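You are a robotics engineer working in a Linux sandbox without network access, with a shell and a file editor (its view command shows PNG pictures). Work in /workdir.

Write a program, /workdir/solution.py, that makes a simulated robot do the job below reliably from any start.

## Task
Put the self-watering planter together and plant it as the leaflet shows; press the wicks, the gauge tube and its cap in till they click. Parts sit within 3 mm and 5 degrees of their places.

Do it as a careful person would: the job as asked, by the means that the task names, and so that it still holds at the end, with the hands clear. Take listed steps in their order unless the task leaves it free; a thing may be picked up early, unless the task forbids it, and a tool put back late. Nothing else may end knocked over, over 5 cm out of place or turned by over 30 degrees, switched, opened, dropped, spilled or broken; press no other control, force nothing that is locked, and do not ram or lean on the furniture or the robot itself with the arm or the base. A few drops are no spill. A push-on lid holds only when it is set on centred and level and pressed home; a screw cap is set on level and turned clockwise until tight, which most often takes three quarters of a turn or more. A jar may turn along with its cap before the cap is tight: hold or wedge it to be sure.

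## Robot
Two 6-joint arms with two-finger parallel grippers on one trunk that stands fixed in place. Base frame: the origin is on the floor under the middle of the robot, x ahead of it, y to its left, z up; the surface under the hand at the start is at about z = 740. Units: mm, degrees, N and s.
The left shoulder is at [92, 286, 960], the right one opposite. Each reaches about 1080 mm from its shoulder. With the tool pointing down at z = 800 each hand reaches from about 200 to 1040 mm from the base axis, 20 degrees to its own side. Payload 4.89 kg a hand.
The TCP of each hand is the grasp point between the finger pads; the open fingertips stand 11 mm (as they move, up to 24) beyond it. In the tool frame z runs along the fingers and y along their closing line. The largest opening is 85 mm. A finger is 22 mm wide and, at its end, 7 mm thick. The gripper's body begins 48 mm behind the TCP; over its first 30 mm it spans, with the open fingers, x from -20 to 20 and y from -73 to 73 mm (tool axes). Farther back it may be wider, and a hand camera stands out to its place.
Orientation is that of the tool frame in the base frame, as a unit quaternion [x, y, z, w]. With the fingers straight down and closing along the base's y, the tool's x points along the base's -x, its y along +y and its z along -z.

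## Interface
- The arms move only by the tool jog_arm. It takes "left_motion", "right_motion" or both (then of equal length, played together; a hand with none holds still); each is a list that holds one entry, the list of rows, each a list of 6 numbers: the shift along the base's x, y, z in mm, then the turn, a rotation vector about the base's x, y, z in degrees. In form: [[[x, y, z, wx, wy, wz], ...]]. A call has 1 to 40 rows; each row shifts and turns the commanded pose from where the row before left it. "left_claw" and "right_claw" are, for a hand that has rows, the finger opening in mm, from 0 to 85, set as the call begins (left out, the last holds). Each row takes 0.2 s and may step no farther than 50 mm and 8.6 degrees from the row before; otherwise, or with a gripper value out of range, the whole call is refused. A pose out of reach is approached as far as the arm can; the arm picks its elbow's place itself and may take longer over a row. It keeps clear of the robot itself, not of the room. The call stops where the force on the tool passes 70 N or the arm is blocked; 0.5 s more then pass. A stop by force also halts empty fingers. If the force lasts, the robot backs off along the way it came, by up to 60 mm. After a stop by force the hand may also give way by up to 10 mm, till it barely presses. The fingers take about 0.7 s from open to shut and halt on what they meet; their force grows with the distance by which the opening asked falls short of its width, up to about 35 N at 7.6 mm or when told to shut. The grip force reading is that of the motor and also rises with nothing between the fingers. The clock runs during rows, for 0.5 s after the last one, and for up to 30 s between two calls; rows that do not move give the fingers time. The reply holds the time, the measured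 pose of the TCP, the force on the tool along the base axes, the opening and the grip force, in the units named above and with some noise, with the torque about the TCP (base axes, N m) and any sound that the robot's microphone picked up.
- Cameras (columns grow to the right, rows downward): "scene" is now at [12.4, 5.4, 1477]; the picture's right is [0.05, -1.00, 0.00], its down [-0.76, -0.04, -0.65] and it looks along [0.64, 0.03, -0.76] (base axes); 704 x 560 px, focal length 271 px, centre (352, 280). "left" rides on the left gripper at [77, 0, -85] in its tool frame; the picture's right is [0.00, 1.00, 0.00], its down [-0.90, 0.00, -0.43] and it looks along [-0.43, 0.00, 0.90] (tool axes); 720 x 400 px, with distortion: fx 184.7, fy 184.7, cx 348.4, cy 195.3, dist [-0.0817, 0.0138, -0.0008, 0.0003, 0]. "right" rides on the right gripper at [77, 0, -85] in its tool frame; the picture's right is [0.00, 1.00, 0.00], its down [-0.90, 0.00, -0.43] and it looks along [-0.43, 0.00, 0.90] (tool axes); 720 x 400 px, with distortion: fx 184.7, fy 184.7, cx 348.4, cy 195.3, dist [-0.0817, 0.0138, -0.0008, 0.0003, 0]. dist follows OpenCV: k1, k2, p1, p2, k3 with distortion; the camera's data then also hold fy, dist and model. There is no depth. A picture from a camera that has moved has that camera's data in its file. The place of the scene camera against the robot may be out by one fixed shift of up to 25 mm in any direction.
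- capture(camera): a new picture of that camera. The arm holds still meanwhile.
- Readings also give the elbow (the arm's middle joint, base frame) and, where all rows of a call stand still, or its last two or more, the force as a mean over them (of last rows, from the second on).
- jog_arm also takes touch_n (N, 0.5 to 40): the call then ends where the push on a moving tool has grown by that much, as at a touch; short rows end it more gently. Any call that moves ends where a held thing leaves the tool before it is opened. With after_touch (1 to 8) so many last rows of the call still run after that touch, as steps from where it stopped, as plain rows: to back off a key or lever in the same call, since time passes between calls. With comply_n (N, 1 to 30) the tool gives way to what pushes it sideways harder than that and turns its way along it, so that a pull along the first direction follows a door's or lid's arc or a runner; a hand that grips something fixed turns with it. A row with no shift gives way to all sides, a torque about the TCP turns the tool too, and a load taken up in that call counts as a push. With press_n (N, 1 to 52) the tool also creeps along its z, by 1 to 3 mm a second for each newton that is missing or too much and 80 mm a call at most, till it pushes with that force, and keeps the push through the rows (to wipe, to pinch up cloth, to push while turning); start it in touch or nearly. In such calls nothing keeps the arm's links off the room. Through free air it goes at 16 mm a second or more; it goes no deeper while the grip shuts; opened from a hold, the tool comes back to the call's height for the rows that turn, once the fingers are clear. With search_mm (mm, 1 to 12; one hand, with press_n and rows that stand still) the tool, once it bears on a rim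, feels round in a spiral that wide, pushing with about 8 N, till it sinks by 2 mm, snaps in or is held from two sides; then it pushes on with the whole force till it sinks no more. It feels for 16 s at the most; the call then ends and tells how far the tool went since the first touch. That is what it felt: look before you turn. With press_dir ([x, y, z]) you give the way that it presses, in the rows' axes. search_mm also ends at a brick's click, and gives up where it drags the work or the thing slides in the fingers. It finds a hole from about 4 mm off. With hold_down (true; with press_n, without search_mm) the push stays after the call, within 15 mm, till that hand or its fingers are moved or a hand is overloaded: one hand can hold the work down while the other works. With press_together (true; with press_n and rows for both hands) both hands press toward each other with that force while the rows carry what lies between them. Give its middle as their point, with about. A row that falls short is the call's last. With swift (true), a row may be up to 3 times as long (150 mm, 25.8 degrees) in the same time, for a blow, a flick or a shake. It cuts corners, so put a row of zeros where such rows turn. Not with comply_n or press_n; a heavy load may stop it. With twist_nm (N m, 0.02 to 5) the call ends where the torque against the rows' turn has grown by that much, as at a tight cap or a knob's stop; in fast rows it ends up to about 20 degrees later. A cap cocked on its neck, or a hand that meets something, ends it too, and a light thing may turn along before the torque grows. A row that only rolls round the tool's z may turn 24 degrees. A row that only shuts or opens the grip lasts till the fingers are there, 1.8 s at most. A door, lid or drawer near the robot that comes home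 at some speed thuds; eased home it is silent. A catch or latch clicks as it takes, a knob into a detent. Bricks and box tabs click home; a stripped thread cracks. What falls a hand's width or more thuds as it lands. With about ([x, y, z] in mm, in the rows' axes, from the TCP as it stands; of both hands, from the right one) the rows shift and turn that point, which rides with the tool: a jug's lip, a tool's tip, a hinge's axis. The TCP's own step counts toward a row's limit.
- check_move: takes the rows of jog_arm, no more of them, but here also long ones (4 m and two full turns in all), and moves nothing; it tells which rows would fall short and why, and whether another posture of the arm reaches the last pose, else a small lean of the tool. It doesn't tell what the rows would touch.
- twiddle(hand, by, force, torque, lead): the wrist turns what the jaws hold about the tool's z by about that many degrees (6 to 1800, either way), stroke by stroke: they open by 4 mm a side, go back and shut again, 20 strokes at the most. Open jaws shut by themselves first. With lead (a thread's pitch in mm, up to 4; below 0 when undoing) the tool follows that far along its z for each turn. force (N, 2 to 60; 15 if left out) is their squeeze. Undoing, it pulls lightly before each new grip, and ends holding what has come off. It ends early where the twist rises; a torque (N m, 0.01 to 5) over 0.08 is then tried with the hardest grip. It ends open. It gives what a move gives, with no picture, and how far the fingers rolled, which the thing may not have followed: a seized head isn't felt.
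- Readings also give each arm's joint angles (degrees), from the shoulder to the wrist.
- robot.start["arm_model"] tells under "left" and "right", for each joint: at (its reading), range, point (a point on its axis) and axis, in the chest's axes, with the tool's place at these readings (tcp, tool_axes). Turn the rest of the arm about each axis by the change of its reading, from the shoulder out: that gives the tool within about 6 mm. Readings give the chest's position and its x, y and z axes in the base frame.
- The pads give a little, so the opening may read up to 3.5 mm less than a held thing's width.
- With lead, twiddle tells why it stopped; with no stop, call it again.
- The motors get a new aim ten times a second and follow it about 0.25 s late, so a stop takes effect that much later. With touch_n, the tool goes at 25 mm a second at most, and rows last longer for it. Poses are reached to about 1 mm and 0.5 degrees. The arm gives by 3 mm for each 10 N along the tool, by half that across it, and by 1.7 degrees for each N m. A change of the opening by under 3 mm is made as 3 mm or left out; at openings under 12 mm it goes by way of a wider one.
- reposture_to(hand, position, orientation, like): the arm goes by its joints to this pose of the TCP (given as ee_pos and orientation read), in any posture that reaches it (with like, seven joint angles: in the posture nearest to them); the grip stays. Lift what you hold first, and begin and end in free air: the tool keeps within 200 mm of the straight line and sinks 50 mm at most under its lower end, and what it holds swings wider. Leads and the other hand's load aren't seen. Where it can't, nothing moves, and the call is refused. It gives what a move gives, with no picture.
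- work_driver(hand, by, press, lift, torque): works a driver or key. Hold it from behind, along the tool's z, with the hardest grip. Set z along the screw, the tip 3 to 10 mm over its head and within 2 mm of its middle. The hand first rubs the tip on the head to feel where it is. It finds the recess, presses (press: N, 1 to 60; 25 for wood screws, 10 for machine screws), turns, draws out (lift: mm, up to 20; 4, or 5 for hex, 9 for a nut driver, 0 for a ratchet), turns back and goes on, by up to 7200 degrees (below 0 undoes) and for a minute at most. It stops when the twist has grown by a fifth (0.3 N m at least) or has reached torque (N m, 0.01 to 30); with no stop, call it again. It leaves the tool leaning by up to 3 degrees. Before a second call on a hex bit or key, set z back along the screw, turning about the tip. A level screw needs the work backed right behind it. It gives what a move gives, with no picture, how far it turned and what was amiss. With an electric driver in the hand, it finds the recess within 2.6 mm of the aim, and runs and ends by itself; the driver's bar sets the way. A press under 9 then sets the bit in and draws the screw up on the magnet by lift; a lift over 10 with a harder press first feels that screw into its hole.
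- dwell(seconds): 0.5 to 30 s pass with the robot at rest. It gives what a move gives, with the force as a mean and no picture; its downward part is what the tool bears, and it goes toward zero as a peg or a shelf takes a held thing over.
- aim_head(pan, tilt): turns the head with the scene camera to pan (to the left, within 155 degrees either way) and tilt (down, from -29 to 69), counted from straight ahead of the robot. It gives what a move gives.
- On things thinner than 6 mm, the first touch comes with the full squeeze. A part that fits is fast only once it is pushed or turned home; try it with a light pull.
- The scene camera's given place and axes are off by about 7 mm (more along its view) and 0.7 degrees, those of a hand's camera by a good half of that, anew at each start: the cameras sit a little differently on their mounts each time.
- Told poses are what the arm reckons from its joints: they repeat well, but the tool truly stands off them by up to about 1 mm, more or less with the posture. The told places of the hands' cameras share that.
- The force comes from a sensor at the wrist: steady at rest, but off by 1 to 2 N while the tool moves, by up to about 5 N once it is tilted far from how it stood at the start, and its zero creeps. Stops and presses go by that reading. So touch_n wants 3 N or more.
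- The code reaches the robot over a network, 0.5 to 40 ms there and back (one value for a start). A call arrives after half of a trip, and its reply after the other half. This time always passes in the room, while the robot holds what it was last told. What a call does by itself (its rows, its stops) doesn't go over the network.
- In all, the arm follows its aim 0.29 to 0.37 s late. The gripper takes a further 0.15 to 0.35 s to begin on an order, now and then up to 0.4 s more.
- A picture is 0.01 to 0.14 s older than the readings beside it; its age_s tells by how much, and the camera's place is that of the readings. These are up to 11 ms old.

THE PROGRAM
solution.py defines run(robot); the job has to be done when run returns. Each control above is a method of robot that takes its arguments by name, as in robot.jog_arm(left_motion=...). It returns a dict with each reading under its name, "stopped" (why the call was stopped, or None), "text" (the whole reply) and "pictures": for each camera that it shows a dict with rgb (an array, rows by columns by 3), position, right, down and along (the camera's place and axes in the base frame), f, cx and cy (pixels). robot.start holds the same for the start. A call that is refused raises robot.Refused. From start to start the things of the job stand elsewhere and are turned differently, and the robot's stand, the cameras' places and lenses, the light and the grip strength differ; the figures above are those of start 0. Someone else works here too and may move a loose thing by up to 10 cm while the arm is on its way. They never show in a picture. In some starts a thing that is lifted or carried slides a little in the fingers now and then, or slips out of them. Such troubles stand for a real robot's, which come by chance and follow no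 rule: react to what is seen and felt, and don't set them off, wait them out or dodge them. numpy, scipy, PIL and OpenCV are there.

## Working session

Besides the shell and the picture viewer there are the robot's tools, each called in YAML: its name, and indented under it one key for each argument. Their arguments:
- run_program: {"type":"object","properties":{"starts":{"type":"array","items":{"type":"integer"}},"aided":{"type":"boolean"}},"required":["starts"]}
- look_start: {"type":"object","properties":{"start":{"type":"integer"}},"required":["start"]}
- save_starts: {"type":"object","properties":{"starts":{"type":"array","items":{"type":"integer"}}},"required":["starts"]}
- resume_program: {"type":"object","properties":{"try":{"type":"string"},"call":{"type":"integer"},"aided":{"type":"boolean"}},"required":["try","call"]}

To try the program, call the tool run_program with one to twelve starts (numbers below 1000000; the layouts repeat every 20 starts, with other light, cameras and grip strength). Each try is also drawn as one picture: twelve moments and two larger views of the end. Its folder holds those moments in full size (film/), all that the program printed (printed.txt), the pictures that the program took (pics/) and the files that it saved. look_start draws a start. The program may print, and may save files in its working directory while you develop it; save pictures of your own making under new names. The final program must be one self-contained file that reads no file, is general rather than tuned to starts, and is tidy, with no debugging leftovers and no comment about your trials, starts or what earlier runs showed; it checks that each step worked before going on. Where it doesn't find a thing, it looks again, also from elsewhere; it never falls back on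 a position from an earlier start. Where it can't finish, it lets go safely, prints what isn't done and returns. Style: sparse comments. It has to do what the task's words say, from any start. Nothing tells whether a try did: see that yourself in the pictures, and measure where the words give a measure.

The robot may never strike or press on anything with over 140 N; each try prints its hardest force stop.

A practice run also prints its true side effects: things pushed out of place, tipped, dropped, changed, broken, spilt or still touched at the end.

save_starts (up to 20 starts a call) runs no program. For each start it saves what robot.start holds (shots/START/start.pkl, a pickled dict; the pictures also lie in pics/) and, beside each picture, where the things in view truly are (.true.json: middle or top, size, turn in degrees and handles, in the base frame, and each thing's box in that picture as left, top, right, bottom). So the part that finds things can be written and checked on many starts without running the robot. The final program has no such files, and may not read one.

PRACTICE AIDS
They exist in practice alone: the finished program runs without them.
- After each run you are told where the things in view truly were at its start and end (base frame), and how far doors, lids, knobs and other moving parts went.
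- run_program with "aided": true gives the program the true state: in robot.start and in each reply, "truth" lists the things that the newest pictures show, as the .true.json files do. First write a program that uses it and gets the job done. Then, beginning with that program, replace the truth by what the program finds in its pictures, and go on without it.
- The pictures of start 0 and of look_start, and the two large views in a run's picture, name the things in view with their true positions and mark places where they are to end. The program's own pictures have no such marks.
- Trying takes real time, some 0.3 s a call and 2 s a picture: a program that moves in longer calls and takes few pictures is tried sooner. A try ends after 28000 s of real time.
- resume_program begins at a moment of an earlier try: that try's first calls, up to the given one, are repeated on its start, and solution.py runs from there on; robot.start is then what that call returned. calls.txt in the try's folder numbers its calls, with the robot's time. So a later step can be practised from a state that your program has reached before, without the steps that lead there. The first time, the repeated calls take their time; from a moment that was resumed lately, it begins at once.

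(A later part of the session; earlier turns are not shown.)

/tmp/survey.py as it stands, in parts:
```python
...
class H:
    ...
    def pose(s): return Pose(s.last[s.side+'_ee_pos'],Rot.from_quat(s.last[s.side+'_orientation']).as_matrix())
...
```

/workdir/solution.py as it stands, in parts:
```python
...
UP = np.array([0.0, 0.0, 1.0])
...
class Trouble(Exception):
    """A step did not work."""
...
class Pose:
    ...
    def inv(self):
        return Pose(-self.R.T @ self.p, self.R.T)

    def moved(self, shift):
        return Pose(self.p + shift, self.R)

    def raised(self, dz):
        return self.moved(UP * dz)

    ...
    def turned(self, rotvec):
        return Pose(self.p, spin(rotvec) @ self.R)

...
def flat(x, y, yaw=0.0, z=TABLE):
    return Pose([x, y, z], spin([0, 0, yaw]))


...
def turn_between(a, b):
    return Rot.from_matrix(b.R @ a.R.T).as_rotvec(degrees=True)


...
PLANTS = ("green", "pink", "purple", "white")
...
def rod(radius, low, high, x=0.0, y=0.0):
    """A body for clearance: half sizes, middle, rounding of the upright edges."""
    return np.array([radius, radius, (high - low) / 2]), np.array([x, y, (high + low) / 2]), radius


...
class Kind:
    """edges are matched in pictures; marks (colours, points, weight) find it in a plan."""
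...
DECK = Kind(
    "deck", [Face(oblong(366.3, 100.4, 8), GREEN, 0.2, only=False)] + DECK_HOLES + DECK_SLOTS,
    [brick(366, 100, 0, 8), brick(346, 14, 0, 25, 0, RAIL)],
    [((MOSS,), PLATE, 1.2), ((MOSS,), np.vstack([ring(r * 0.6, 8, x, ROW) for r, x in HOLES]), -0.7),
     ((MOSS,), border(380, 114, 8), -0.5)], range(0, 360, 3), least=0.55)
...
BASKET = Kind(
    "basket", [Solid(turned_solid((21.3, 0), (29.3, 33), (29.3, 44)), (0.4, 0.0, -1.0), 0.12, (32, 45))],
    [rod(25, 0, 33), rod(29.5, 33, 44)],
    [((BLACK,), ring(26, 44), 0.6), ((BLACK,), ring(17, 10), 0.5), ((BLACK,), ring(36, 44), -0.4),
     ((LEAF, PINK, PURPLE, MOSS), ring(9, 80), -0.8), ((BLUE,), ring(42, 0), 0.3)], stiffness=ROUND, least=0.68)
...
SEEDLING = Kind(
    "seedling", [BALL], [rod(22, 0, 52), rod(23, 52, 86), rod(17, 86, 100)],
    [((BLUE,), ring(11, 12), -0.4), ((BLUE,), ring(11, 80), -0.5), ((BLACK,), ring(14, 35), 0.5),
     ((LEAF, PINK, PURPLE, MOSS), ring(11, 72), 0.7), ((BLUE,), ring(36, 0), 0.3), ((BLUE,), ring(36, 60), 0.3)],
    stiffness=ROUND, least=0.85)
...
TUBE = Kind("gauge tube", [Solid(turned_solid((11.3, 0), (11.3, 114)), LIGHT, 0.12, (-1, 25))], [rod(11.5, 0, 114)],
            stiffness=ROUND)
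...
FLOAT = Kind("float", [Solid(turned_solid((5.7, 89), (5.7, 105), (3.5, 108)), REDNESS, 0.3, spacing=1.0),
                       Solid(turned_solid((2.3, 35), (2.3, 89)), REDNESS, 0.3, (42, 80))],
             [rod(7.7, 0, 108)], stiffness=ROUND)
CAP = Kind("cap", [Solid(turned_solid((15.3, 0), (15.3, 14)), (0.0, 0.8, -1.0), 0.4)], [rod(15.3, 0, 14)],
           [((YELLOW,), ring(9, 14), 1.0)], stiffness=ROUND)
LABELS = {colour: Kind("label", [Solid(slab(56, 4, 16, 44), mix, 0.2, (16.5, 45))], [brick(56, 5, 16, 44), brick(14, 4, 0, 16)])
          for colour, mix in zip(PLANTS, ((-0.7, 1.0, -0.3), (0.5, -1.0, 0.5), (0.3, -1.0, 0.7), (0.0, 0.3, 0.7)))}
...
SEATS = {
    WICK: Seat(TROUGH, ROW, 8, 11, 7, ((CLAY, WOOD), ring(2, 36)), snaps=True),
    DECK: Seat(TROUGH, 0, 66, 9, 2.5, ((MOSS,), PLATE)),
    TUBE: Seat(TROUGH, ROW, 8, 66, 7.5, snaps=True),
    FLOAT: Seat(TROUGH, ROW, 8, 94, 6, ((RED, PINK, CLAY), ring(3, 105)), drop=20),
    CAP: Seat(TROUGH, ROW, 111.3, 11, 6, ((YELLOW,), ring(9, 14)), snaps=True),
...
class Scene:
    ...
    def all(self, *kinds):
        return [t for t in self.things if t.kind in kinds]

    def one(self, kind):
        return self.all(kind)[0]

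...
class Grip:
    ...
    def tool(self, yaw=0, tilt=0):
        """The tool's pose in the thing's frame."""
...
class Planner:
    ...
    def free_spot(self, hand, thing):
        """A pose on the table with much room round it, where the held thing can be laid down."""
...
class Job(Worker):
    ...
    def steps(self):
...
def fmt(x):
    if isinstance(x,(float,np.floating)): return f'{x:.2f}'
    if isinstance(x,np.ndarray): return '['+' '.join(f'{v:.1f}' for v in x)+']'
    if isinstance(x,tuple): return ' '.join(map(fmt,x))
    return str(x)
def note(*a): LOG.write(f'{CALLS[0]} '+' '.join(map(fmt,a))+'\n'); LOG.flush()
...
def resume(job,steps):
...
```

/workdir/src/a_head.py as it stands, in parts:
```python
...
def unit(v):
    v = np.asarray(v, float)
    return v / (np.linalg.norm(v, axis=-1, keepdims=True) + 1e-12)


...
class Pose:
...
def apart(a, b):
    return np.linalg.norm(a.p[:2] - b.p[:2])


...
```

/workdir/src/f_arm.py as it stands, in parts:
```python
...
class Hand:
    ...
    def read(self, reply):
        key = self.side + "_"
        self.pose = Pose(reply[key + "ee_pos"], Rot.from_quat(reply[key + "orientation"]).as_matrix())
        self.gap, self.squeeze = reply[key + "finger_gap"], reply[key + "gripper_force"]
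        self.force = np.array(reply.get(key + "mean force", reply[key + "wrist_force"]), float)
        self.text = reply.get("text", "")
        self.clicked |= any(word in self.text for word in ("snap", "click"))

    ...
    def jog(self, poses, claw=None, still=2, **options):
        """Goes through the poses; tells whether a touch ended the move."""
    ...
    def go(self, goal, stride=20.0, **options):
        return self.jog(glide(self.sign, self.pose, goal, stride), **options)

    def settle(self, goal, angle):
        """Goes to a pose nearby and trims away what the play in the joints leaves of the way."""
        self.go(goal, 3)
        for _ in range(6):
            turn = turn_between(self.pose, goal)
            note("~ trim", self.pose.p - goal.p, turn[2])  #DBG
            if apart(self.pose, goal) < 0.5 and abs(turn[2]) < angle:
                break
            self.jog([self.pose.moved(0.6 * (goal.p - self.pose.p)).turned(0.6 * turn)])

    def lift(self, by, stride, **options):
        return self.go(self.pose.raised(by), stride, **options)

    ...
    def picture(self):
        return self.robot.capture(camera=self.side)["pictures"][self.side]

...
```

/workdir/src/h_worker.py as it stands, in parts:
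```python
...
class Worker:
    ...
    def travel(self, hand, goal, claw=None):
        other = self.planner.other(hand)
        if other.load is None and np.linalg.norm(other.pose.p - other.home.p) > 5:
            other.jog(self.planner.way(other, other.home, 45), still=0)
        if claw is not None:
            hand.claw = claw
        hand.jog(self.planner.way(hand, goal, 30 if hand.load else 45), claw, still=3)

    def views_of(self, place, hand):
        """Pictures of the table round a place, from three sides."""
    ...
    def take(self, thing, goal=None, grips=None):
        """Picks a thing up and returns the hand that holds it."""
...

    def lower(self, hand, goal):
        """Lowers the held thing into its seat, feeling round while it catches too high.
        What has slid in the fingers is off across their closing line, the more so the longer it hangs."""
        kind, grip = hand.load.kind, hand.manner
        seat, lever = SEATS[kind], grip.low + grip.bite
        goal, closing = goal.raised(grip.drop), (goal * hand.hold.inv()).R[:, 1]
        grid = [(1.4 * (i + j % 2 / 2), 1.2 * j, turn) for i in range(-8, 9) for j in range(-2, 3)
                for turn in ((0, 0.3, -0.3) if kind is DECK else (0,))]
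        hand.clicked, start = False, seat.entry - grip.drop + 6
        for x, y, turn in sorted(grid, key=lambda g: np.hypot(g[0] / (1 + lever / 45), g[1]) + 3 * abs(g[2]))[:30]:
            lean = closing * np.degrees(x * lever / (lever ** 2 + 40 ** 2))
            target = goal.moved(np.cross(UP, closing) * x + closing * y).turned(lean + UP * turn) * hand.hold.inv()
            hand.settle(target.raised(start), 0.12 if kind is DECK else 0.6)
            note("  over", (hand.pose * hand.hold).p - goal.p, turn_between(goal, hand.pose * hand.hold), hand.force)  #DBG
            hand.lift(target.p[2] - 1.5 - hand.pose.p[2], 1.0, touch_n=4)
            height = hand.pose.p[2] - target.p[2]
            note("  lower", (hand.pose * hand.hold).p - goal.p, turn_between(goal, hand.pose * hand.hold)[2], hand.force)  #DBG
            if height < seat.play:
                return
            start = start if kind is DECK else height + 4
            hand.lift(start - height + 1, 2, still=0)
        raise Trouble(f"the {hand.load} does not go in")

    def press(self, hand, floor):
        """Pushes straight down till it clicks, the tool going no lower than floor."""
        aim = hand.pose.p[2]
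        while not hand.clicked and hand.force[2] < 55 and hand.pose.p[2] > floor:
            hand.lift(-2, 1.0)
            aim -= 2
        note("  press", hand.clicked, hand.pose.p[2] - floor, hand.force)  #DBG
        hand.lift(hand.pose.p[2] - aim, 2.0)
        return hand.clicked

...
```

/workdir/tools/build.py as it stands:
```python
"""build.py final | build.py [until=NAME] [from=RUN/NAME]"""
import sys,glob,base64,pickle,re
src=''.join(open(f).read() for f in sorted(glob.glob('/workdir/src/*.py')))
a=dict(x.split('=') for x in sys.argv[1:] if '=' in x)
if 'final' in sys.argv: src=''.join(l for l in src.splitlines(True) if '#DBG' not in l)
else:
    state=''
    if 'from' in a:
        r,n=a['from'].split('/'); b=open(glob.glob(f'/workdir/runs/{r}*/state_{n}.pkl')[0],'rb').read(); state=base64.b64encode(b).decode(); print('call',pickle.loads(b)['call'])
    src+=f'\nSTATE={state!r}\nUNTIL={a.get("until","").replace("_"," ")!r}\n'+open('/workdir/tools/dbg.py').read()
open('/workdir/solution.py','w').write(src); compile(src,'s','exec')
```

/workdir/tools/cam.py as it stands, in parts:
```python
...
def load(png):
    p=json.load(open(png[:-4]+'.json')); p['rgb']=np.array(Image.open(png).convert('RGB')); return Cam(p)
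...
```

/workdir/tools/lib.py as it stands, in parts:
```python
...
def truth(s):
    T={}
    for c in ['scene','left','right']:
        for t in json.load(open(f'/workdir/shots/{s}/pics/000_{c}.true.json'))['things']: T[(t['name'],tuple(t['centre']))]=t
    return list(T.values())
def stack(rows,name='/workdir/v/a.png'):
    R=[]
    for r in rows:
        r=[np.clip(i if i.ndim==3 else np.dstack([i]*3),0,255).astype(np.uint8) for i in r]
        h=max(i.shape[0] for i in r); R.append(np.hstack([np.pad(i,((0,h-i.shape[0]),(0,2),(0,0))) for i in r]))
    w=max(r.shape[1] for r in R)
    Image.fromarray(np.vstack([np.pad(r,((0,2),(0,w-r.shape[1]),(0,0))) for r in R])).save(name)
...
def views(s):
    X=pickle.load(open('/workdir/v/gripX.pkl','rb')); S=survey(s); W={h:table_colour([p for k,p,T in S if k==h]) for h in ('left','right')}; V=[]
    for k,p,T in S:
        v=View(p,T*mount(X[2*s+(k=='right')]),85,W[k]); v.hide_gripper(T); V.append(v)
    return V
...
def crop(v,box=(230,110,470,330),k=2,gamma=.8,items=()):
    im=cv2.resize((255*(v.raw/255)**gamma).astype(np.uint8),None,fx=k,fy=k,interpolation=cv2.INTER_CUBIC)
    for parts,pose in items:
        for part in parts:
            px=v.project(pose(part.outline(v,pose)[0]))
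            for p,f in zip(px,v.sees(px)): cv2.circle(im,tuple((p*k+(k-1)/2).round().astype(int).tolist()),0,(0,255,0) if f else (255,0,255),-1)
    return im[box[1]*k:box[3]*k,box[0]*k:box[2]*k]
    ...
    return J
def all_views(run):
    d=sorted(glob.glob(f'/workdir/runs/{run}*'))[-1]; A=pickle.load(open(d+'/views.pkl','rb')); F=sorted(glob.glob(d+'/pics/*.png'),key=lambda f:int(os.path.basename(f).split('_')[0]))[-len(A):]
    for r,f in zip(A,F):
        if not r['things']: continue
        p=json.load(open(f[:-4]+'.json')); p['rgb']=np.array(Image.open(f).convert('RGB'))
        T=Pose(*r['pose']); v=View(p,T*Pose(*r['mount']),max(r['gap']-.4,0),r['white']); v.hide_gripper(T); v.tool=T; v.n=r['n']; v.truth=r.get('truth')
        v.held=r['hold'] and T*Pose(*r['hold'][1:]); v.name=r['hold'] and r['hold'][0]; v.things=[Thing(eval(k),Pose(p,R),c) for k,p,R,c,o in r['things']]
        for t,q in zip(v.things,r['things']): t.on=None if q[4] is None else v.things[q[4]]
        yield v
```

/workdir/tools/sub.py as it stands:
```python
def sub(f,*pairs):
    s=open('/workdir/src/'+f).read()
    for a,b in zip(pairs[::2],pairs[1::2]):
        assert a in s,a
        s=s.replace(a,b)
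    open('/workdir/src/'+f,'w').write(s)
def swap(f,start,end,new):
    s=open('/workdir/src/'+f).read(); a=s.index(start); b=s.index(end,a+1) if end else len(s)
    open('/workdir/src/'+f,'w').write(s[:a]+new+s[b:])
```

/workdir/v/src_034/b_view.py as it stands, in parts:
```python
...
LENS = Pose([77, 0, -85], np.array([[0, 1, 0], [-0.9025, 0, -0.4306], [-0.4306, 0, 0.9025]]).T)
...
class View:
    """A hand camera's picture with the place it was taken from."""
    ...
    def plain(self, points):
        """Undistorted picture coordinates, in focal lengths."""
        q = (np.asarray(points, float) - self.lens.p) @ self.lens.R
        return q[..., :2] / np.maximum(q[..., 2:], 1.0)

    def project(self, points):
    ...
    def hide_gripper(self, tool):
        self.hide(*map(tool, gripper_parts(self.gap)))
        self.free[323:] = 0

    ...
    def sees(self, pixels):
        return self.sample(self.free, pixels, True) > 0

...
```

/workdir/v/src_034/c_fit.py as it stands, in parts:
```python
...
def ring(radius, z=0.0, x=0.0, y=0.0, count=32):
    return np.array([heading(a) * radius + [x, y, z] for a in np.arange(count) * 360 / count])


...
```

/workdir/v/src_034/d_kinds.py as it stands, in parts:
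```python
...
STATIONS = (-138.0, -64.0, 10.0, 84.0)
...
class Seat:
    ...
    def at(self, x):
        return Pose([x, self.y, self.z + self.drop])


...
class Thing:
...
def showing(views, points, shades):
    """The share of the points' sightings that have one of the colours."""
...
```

```bash
cd /workdir && cat > /tmp/e.py <<'E'
exec(open('/workdir/tools/sub.py').read())
swap('f_arm.py','    def settle(self','    def lift(self','')
swap('h_worker.py','    def lower(self','    def press(self','''    def lower(self, hand, goal):
        """Lowers the held thing into its seat, feeling round while it catches too high.
        What has slid in the fingers is off across their closing line, the more so the longer it hangs."""
        kind, grip = hand.load.kind, hand.manner
        seat, lever = SEATS[kind], grip.low + grip.bite
        goal, closing = goal.raised(grip.drop), (goal * hand.hold.inv()).R[:, 1]
        grid = sorted(((1.4 * (i + j % 2 / 2), 1.2 * j) for i in range(-8, 9) for j in range(-2, 3)),
                      key=lambda g: np.hypot(g[0] / (1 + lever / 45), g[1]))
        hand.clicked, start = False, seat.entry - grip.drop + 6
        for x, y in grid[:1] + grid[:19 if kind is DECK else 36]:
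            lean = closing * np.degrees(x * lever / (lever ** 2 + 40 ** 2))
            target = goal.moved(np.cross(UP, closing) * x + closing * y).turned(lean) * hand.hold.inv()
            hand.go(target.raised(start), 3)
            note("  over", (hand.pose * hand.hold).p - goal.p, turn_between(goal, hand.pose * hand.hold), hand.force)  #DBG
            hand.go(target.raised(-1.5), 1.0, touch_n=4)
            height = hand.pose.p[2] - target.p[2]
            note("  lower", (hand.pose * hand.hold).p - goal.p, turn_between(goal, hand.pose * hand.hold)[2], hand.force)  #DBG
            if height < seat.play:
                return
            start = start if kind is DECK else height + 4
            hand.lift(start - height + 1, 2, still=0)
        raise Trouble(f"the {hand.load} does not go in")

''')
E
python /tmp/e.py
cat > /tmp/probe.py <<'E'
def run(robot):
    job=Job(robot); steps=resume(job,job.steps()); S=job.scene
    todo=[S.one(TUBE),S.one(FLOAT),S.one(CAP)]+S.all(BASKET)[:3]+[S.one(LABELS[c]) for c in PLANTS]+S.all(SEEDLING)
    for i,t in enumerate(todo):
        try:
            hand=job.take(t); spot=job.planner.free_spot(hand,t); tool=(spot*hand.hold.inv()).raised(110)
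            job.travel(hand,tool.moved([0,40*hand.sign,0]))
            hand.load=None
            with suppress(Trouble): hand.jog([hand.pose.moved([0,-25*hand.sign*k,0]) for k in (1,2,3,4)],hand.gap+20)
            hand.lift(30,10,still=5)
            T=hand.picture()['truth']; T=T['things'] if isinstance(T,dict) else T
            key=t.kind.name.split()[-1]; C=[q for q in T if q['name'].endswith(key) and q['name'].startswith(t.colour)]
            q=min(C,key=lambda q:np.linalg.norm(q['centre']-spot.p)) if C else None
            print(t,fmt(spot.p),q and (q['centre'],q['tilt'],q['yaw']))
            c=q['centre'] if q else spot.p
            t.kind=Kind('junk',[],[rod(45,0,50)]); t.pose=flat(*c[:2]); note('== fell',t)
            job.views_of(t.pose.p,hand)
        except Trouble as e: print(t,e)
E
python tools/build.py from=035_start10/tube && cat /tmp/probe.py >> solution.py
```

```text
call 209
```

resume_program:
  try: "035_start10"
  call: 209
  aided: true

```text
start 10: the program crashed; ended at 421 s after 14 calls; force stops 0; side effects: none; picture: runs/038_start10/film.png
truly, at the start (base frame, mm): stoneware trough middle [594.0, -62.0, 777.0], turned 94.0 degrees; planter deck middle [737.0, 20.0, 752.0], turned -90.0 degrees; gauge float middle [690.0, 359.0, 799.0], turned 175.0 degrees; mesh basket middle [556.0, 296.0, 762.0], turned -179.0 degrees; green shamrock seedling middle [482.0, -13.0, 790.0], turned 162.0 degrees; green plant label middle [749.0, -367.0, 769.0], turned -75.0 degrees; mesh basket middle [461.0, 355.0, 762.0], turned -74.0 degrees; pink cyclamen seedling middle [473.0, -291.0, 792.0], turned 83.0 degrees; pink plant label middle [791.0, -356.0, 769.0], turned -75.0 degrees; mesh basket middle [434.0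, 86.0, 762.0], turned 47.0 degrees; purple shamrock seedling middle [382.0, -311.0, 790.0], turned -77.0 degrees; purple plant label middle [771.0, -279.0, 769.0], turned -75.0 degrees; mesh basket middle [554.0, 189.0, 762.0], turned 78.0 degrees; white cyclamen seedling middle [445.0, -96.0, 792.0], turned -79.0 degrees; white plant label middle [729.0, -290.0, 769.0], turned -75.0 degrees; clay wick middle [746.0, 429.0, 764.0], turned 175.0 degrees
truly, at the end (base frame, mm): stoneware trough middle [594.0, -62.0, 777.0], turned 94.0 degrees; planter deck middle [594.0, -62.0, 818.0], turned 94.0 degrees; gauge float middle [690.0, 359.0, 799.0], turned 175.0 degrees; mesh basket middle [556.0, 296.0, 762.0], turned -179.0 degrees; green shamrock seedling middle [482.0, -13.0, 790.0], turned 162.0 degrees; green plant label middle [749.0, -367.0, 769.0], turned -75.0 degrees; mesh basket middle [461.0, 355.0, 762.0], turned -74.0 degrees; pink cyclamen seedling middle [473.0, -291.0, 792.0], turned 83.0 degrees; pink plant label middle [791.0, -356.0, 769.0], turned -75.0 degrees; mesh basket middle [434.0, 86.0, 762.0], turned 47.0 degrees; purple shamrock seedling middle [382.0, -311.0, 790.0], turned -77.0 degrees; purple plant label middle [771.0, -279.0, 769.0], turned -75.0 degrees; mesh basket middle [554.0, 189.0, 762.0], turned 78.0 degrees; white cyclamen seedling middle [445.0, -96.0, 792.0], turned -79.0 degrees; white plant label middle [729.0, -290.0, 769.0], turned -75.0 degrees; clay wick middle [586.0, -127.0, 767.0], turned 14.0 degrees
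gauge tube [557.0 455.0 740.0] None
Traceback (most recent call last):
  File "solution.py", line 1578, in run
    job.views_of(t.pose.p,hand)
    ~~~~~~~~~~~~^^^^^^^^^^^^^^^
  File "solution.py", line 1164, in views_of
    views.append(hand.look())
                 ~~~~~~~~~^^
  File "solution.py", line 949, in look
    return self.view(self.picture(), self.pose)
           ~~~~~~~~~^^^^^^^^^^^^^^^^^^^^^^^^^^^
  File "solution.py", line 945, in view
    trace_view(self, picture, pose)  #DBG
    ~~~~~~~~~~^^^^^^^^^^^^^^^^^^^^^
  File "solution.py", line 1512, in trace_view
    VIEWS.append(dict(n=p.get('n'),side=h.side,pose=(pose.p,pose.R),mount=(h.mount.p,h.mount.R),white=h.white,gap=h.gap,hold=h.load and (str(h.load),h.hold.p,h.hold.R),things=dump_things(JOB[0])))
                                                                                                                                                                               ~~~~~~~~~~~^^^^^^^^
  File "solution.py", line 1520, in dump_things
    return [(n[id(t.kind)],t.pose.p,t.pose.R,t.colour,T.index(t.on) if t.on else None) for t in T]
             ~^^^^^^^^^^^^
KeyError: 139748081357776
```

```bash
cd /workdir && sed -i "s/t.kind=Kind('junk',\[\],\[rod(45,0,50)\])/t.kind=JUNK/; 1i JUNK=Kind('junk',[],[rod(45,0,50)])" /tmp/probe.py && sed -i 's/tool.moved(\[0,40\*hand.sign,0\])/tool.moved([0,60*hand.sign,0])/; s/for k in (1,2,3,4)\]/for k in (1,2,3)]/' /tmp/probe.py && python tools/build.py from=035_start10/tube && cat /tmp/probe.py >> solution.py
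```

```text
call 209
```

resume_program:
  try: "035_start10"
  call: 209
  aided: true

```text
start 10: the program ran to its end; ended at 935 s after 344 calls; force stops 0; side effects: none; picture: runs/039_start10/film.png
truly, at the start (base frame, mm): stoneware trough middle [594.0, -62.0, 777.0], turned 94.0 degrees; planter deck middle [737.0, 20.0, 752.0], turned -90.0 degrees; gauge float middle [690.0, 359.0, 799.0], turned 175.0 degrees; mesh basket middle [556.0, 296.0, 762.0], turned -179.0 degrees; green shamrock seedling middle [482.0, -13.0, 790.0], turned 162.0 degrees; green plant label middle [749.0, -367.0, 769.0], turned -75.0 degrees; mesh basket middle [461.0, 355.0, 762.0], turned -74.0 degrees; pink cyclamen seedling middle [473.0, -291.0, 792.0], turned 83.0 degrees; pink plant label middle [791.0, -356.0, 769.0], turned -75.0 degrees; mesh basket middle [434.0, 86.0, 762.0], turned 47.0 degrees; purple shamrock seedling middle [382.0, -311.0, 790.0], turned -77.0 degrees; purple plant label middle [771.0, -279.0, 769.0], turned -75.0 degrees; mesh basket middle [554.0, 189.0, 762.0], turned 78.0 degrees; white cyclamen seedling middle [445.0, -96.0, 792.0], turned -79.0 degrees; white plant label middle [729.0, -290.0, 769.0], turned -75.0 degrees; clay wick middle [746.0, 429.0, 764.0], turned 175.0 degrees
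truly, at the end (base frame, mm): stoneware trough middle [594.0, -62.0, 777.0], turned 94.0 degrees; planter deck middle [594.0, -62.0, 818.0], turned 94.0 degrees; gauge float middle [510.0, 281.0, 747.0], turned -144.0 degrees; mesh basket middle [312.0, 144.0, 762.0], turned 18.0 degrees; green shamrock seedling middle [606.0, 201.0, 762.0], turned -131.0 degrees; green plant label middle [555.0, 362.0, 742.0], turned -29.0 degrees; mesh basket middle [322.0, -2.0, 762.0], turned -148.0 degrees; pink cyclamen seedling middle [404.0, 311.0, 761.0], turned -9.0 degrees; pink plant label middle [513.0, 331.0, 742.0], turned 49.0 degrees; mesh basket middle [375.0, -162.0, 766.0], turned 19.0 degrees; purple shamrock seedling middle [505.0, 459.0, 764.0], turned 92.0 degrees; purple plant label middle [557.0, 291.0, 742.0], turned 47.0 degrees; mesh basket middle [554.0, 188.0, 762.0], turned 78.0 degrees; white cyclamen seedling middle [251.0, 526.0, 762.0], turned -111.0 degrees; white plant label middle [559.0, 290.0, 746.0], turned 46.0 degrees; gauge tube middle [559.0, 478.0, 797.0], turned 173.0 degrees
gauge tube [557.0 455.0 740.0] None
float [407.0 230.0 740.0] ([409.0, 262.0, 794.0], 0, 147.0)
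cap [332.0 -25.0 740.0] None
basket [332.0 -175.0 740.0] ([322.0, -2.0, 762.0], 180, -148.0)
basket [332.0 -175.0 740.0] ([375.0, -162.0, 766.0], 75, 19.0)
basket [407.0 110.0 740.0] ([312.0, 144.0, 762.0], 180, 18.0)
green label the right hand stopped: out of reach
pink label the right hand stopped: out of reach
purple label the right hand stopped: out of reach
white label the right hand stopped: out of reach
purple seedling [407.0 410.0 740.0] ([505.0, 459.0, 764.0], 84, 92.0)
green seedling [557.0 320.0 740.0] ([606.0, 201.0, 762.0], 85, -131.0)
pink seedling [362.0 410.0 740.0] ([404.0, 311.0, 761.0], 85, -9.0)
white seedling [347.0 455.0 740.0] ([251.0, 526.0, 762.0], 85, -111.0)
```

```bash
cd /workdir && grep "== fell" runs/039_start10/log.txt | tr '\n' ';'; python - <<'E'
exec(open('tools/lib.py').read())
JUNK=Kind('junk',[],[rod(45,0,50)])
V=list(all_views('039'))
def best(p,after,w=70):
    C=[v for v in V if v.n>after and v.sees(v.project(np.array([p],float)))[0]]
    v=min(C,key=lambda v:np.linalg.norm(v.lens.p-p)*(1+.5*np.linalg.norm(v.plain(np.array(p,float)))**2)); c=v.project(np.array(p,float)).astype(int)
    return crop(v,(max(c[0]-w,0),max(c[1]-w,0),c[0]+w,c[1]+w),3 if w<50 else 2)
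stack([[best((535,315,742),255,72),best((322,-2,760),90,48),best((375,-162,760),100,48),best((606,201,760),285,48)],[best((505,459,760),260,48),best((404,311,760),310,48),best((559,478,780),5,72),best((332,-25,745),55,72)]])
E
```

```text
221 == fell junk;239 == fell junk;257 == fell junk;275 == fell junk;293 == fell junk;311 == fell junk;407 == fell purple junk;456 == fell green junk;507 == fell pink junk;549 == fell white junk;
```

View /workdir/v/a.png

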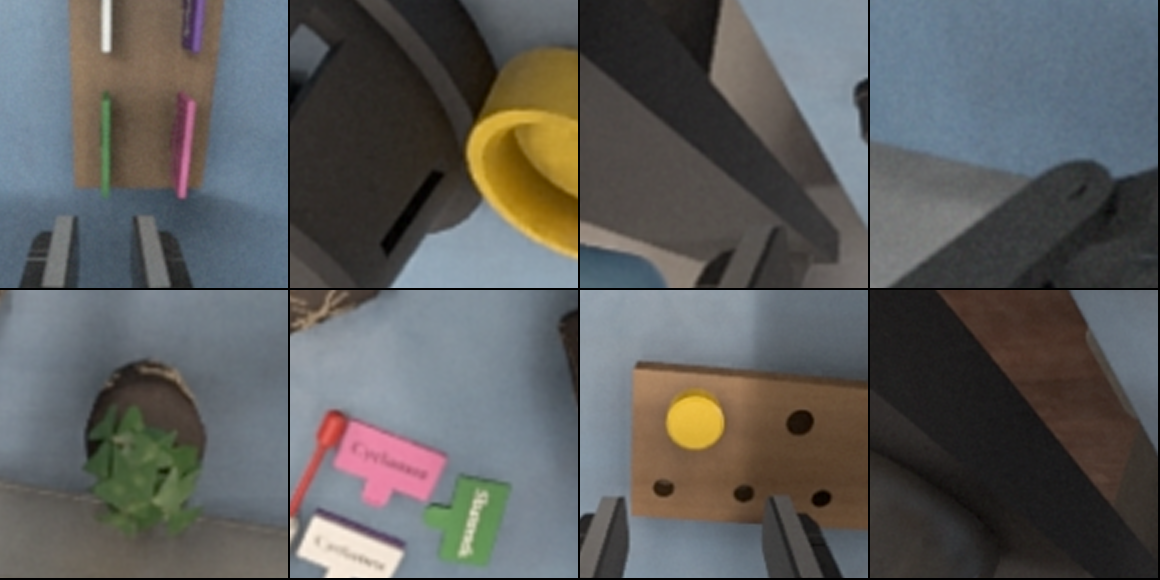

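```bash
cd /workdir && ls runs/039_start10/pics/*.png | sed 's/.*\///' | sort -n | sed -n '3,8p' | tr '\n' ' '; python - <<'E'
import pickle
A=pickle.load(open('runs/039_start10/views.pkl','rb')); print([a['n'] for a in A][:6])
s=open('tools/lib.py').read()
a=s.index('def all_views'); 
s=s[:a]+'''def all_views(run,lo=0,hi=1e9):
    d=sorted(glob.glob(f'/workdir/runs/{run}*'))[-1]; A=pickle.load(open(d+'/views.pkl','rb'))
    F={int(os.path.basename(f).split('_')[0]):f for f in glob.glob(d+'/pics/*.png')}; off=A[0]['n']-min(k for k in F if k>0)
    for r in A:
        if not r['things'] or not lo<=r['n']<=hi: continue
        f=F[r['n']-off]
        p=json.load(open(f[:-4]+'.json')); p['rgb']=np.array(Image.open(f).convert('RGB'))
        T=Pose(*r['pose']); v=View(p,T*Pose(*r['mount']),max(r['gap']-.4,0),r['white']); v.hide_gripper(T); v.tool=T; v.n=r['n']; v.truth=r.get('truth')
        if isinstance(v.truth,dict): v.truth=v.truth['things']
        v.held=r['hold'] and T*Pose(*r['hold'][1:]); v.name=r['hold'] and r['hold'][0]; v.things=[Thing(eval(k),Pose(p,R),c) for k,p,R,c,o in r['things']]
        for t,q in zip(v.things,r['things']): t.on=None if q[4] is None else v.things[q[4]]
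        yield v
def rview(run,n): return next(all_views(run,n,n))
JUNK=Kind('junk',[],[rod(45,0,50)])
def best(V,p,after,w=70,k=2,items=(),rank=0):
    p=np.array(p,float); C=[v for v in V if v.n>after and (p-v.lens.p)@v.lens.z>30 and np.linalg.norm(v.plain(p))<1.5 and v.sees(v.project(p[None]))[0]]
    v=sorted(C,key=lambda v:np.linalg.norm(v.lens.p-p)*(1+.5*np.linalg.norm(v.plain(p))**2))[rank]; c=v.project(p).astype(int)
    return crop(v,(max(c[0]-w,0),max(c[1]-w,0),c[0]+w,c[1]+w),k,items=items)
'''
open('tools/lib.py','w').write(s)
exec(s)
V=list(all_views('039'))
stack([[best(V,(535,315,742),407,64),best(V,(322,-2,760),275,42,3),best(V,(375,-162,760),293,42,3),best(V,(606,201,760),456,42,3)],[best(V,(505,459,760),407,42,3),best(V,(404,311,760),507,42,3),best(V,(559,478,780),221,64),best(V,(332,-25,745),257,64)]])
E
```

```text
251_left.png 260_left.png 262_left.png 264_left.png 266_left.png 268_left.png [211, 213, 223, 225, 227, 229]Traceback (most recent call last):
  File "<stdin>", line 26, in <module>
  File "<string>", line 129, in all_views
KeyError: 259
```

View /workdir/v/a.png

```text
The path /workdir/v/a.png does not exist. Please provide a valid path.
```

```bash
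cd /workdir && ls runs/039_start10/pics/*.png | sed 's/.*\///; s/_.*//' | sort -n | head -14 | tr '\n' ' '; ls runs/039_start10/pics/*.png | wc -l; ls runs/035_start10/pics/*.png | sed 's/.*\///; s/_.*//' | sort -n | sed -n '1,40p' | tr '\n' ' '; python -c "
import pickle
for r in ('039_start10','035_start10'):
  A=pickle.load(open('runs/'+r+'/views.pkl','rb')); print(len(A),[a['n'] for a in A][:30])"
```

```text
247 249 251 260 262 264 266 268 270 279 281 283 285 287 68
000 000 000 003 006 008 011 013 016 018 021 024 027 029 032 034 037 039 042 047 049 058 060 075 078 080 083 085 092 096 098 108 110 125 129 131 133 136 143 146 57 [211, 213, 223, 225, 227, 229, 231, 241, 243, 245, 247, 249, 259, 261, 263, 265, 267, 277, 279, 281, 283, 285, 295, 297, 299, 301, 303, 313, 315, 317]
131 [3, 5, 7, 9, 11, 13, 15, 17, 20, 22, 24, 26, 28, 30, 32, 34, 37, 39, 45, 47, 59, 61, 63, 65, 67, 73, 76, 78, 86, 88]
```

```bash
cd /workdir && python - <<'E'
s=open('tools/lib.py').read()
s=s.replace('''    F={int(os.path.basename(f).split('_')[0]):f for f in glob.glob(d+'/pics/*.png')}; off=A[0]['n']-min(k for k in F if k>0)
    for r in A:
        if not r['things'] or not lo<=r['n']<=hi: continue
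        f=F[r['n']-off]
''','''    F=[f for f in sorted(glob.glob(d+'/pics/*.png'),key=lambda f:int(os.path.basename(f).split('_')[0])) if 'scene' not in f]; pairs=[]
    for r in A[::-1]:
        while F and np.linalg.norm(json.load(open(F[-1][:-4]+'.json'))['position']-Pose(*r['pose'])(LENS.p))>12: F.pop()
        if F: pairs.append((r,F.pop()))
    for r,f in pairs[::-1]:
        if not r['things'] or not lo<=r['n']<=hi: continue
''')
open('tools/lib.py','w').write(s)
exec(s)
V=list(all_views('039')); print(len(V))
stack([[best(V,(535,315,742),407,64),best(V,(322,-2,760),275,42,3),best(V,(375,-162,760),293,42,3),best(V,(606,201,760),456,42,3)],[best(V,(505,459,760),407,42,3),best(V,(404,311,760),507,42,3),best(V,(559,478,780),221,64),best(V,(332,-25,745),257,64)]])
E
```

```text
57
```

View /workdir/v/a.png

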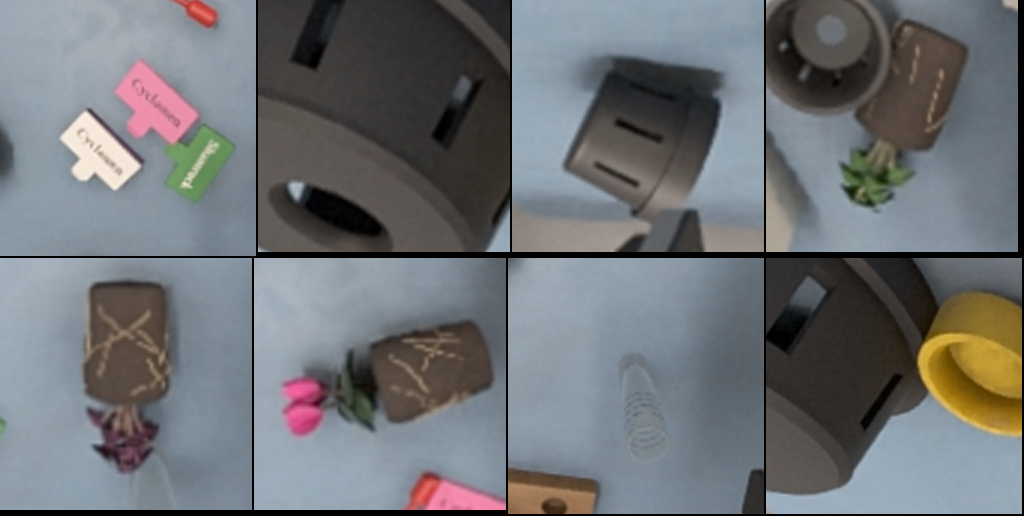

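```bash
cd /workdir && export OMP_NUM_THREADS=1 && python - <<'E'
exec(open('tools/lib.py').read())
C={'leaf/z62':((LEAF,MOSS,PINK,PURPLE),np.vstack([ring(r,64) for r in(10,14)])),
   'nonblack':((LEAF,MOSS,PINK,PURPLE,GREY,CREAM,BLUE),np.vstack([ring(r,72) for r in(4,9)])),
   'nonblack2':((LEAF,MOSS,PINK,PURPLE,CREAM,BLUE),np.vstack([ring(r,72) for r in(7,12)])),
   'old':SEATS[SEEDLING].badge}
R={}
for run in ['035_start%d'%s for s in(10,14,15,17,11)]+['017_start%d'%s for s in(12,13)]:
  try: V=list(all_views(run,330))
  except Exception as e: print(run,e); continue
  for v in V:
    D=[t for t in v.things if t.kind is DECK][0]
    for c,x in zip(PLANTS,STATIONS):
        P=D.pose*SEATS[SEEDLING].at(x); pts=P(ring(14,70))
        if v.name or not v.sees(v.project(pts)).all() or (P.p-v.lens.p)@v.lens.z<50: continue
        ray=unit(v.lens.p-P([0,0,70]))
        if ray[2]<.9 or not any(t.kind is BASKET and apart(t.pose,P)<5 for t in v.things): continue
        there=any(t.kind is SEEDLING and apart(t.pose,P)<5 for t in v.things)
        R.setdefault(c if there else 'none',[]).append([showing([v],P(p),s) for s,p in C.values()])
print(list(C))
for k,a in R.items(): a=np.array(a); print(k,len(a),'min',a.min(0),'med',np.median(a,0),'max',a.max(0))
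V=list(all_views('035_start10',600)); L=[t for t in V[0].things if t.kind is LABELS['white']][0]
A=[v for v in list(all_views('035_start10',0,640)) if v.sees(v.project(L.pose([[0,0,30]])))[0] and (L.pose.p-v.lens.p)@v.lens.z>50 and np.linalg.norm(v.plain(L.pose.p))<1.6]
side=lambda v: unit(v.lens.p-L.pose.p)@L.pose.R[:,1]/np.linalg.norm(v.lens.p-L.pose.p)
stack([[best([f(A,key=side)],L.pose([0,0,30]),0,45,3) for f in (min,max)]])
E
```

```text
['leaf/z62', 'nonblack', 'nonblack2', 'old']
green 7 min [0.95 1.   1.   0.79] med [1. 1. 1. 1.] max [1. 1. 1. 1.]
pink 12 min [0.66 0.7  0.73 0.81] med [0.84 0.84 0.86 0.9 ] max [0.94 0.92 0.92 1.  ]
purple 13 min [0.92 1.   0.98 0.97] med [0.97 1.   1.   1.  ] max [1. 1. 1. 1.]
white 9 min [0.  0.1 0.  0. ] med [0.39 0.66 0.23 0.59] max [0.67 0.92 0.65 0.87]
none 19 min [0. 0. 0. 0.] med [0.   0.   0.   0.13] max [0.05 0.07 0.07 0.26]Traceback (most recent call last):
  File "<stdin>", line 24, in <module>
  File "<string>", line 142, in best
IndexError: list index out of range
```

View /workdir/v/a.png

```text
The path /workdir/v/a.png does not exist. Please provide a valid path.
```

```bash
cd /workdir && export OMP_NUM_THREADS=1 && python - <<'E'
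exec(open('tools/lib.py').read())
V=list(all_views('035_start10',600)); R=[]
for c in ('green','white'):
  for sg in (1,-1):
    A=[]
    for v in V:
        L=[t for t in v.things if t.kind is LABELS[c]][0]; P=v.held if v.name==c+' label' else L.pose; p=P([0,0,30])
        if v.sees(v.project(p[None]))[0] and (p-v.lens.p)@v.lens.z>50 and np.linalg.norm(v.plain(p))<1.4: A.append((sg*unit(v.lens.p-p)@P.R[:,1]/np.linalg.norm(v.lens.p-p),v.n,p,v))
    a=max(A,key=lambda a:a[0]); print(c,sg,a[:2]); R.append(best([a[3]],a[2],0,40,3))
stack([R])
E
```

```text
green 1 (np.float64(0.00016417963086960097), 697)
green -1 (np.float64(0.003722365998698908), 708)
white 1 (np.float64(0.002164596865654594), 691)
white -1 (np.float64(0.001228482330073419), 680)
```

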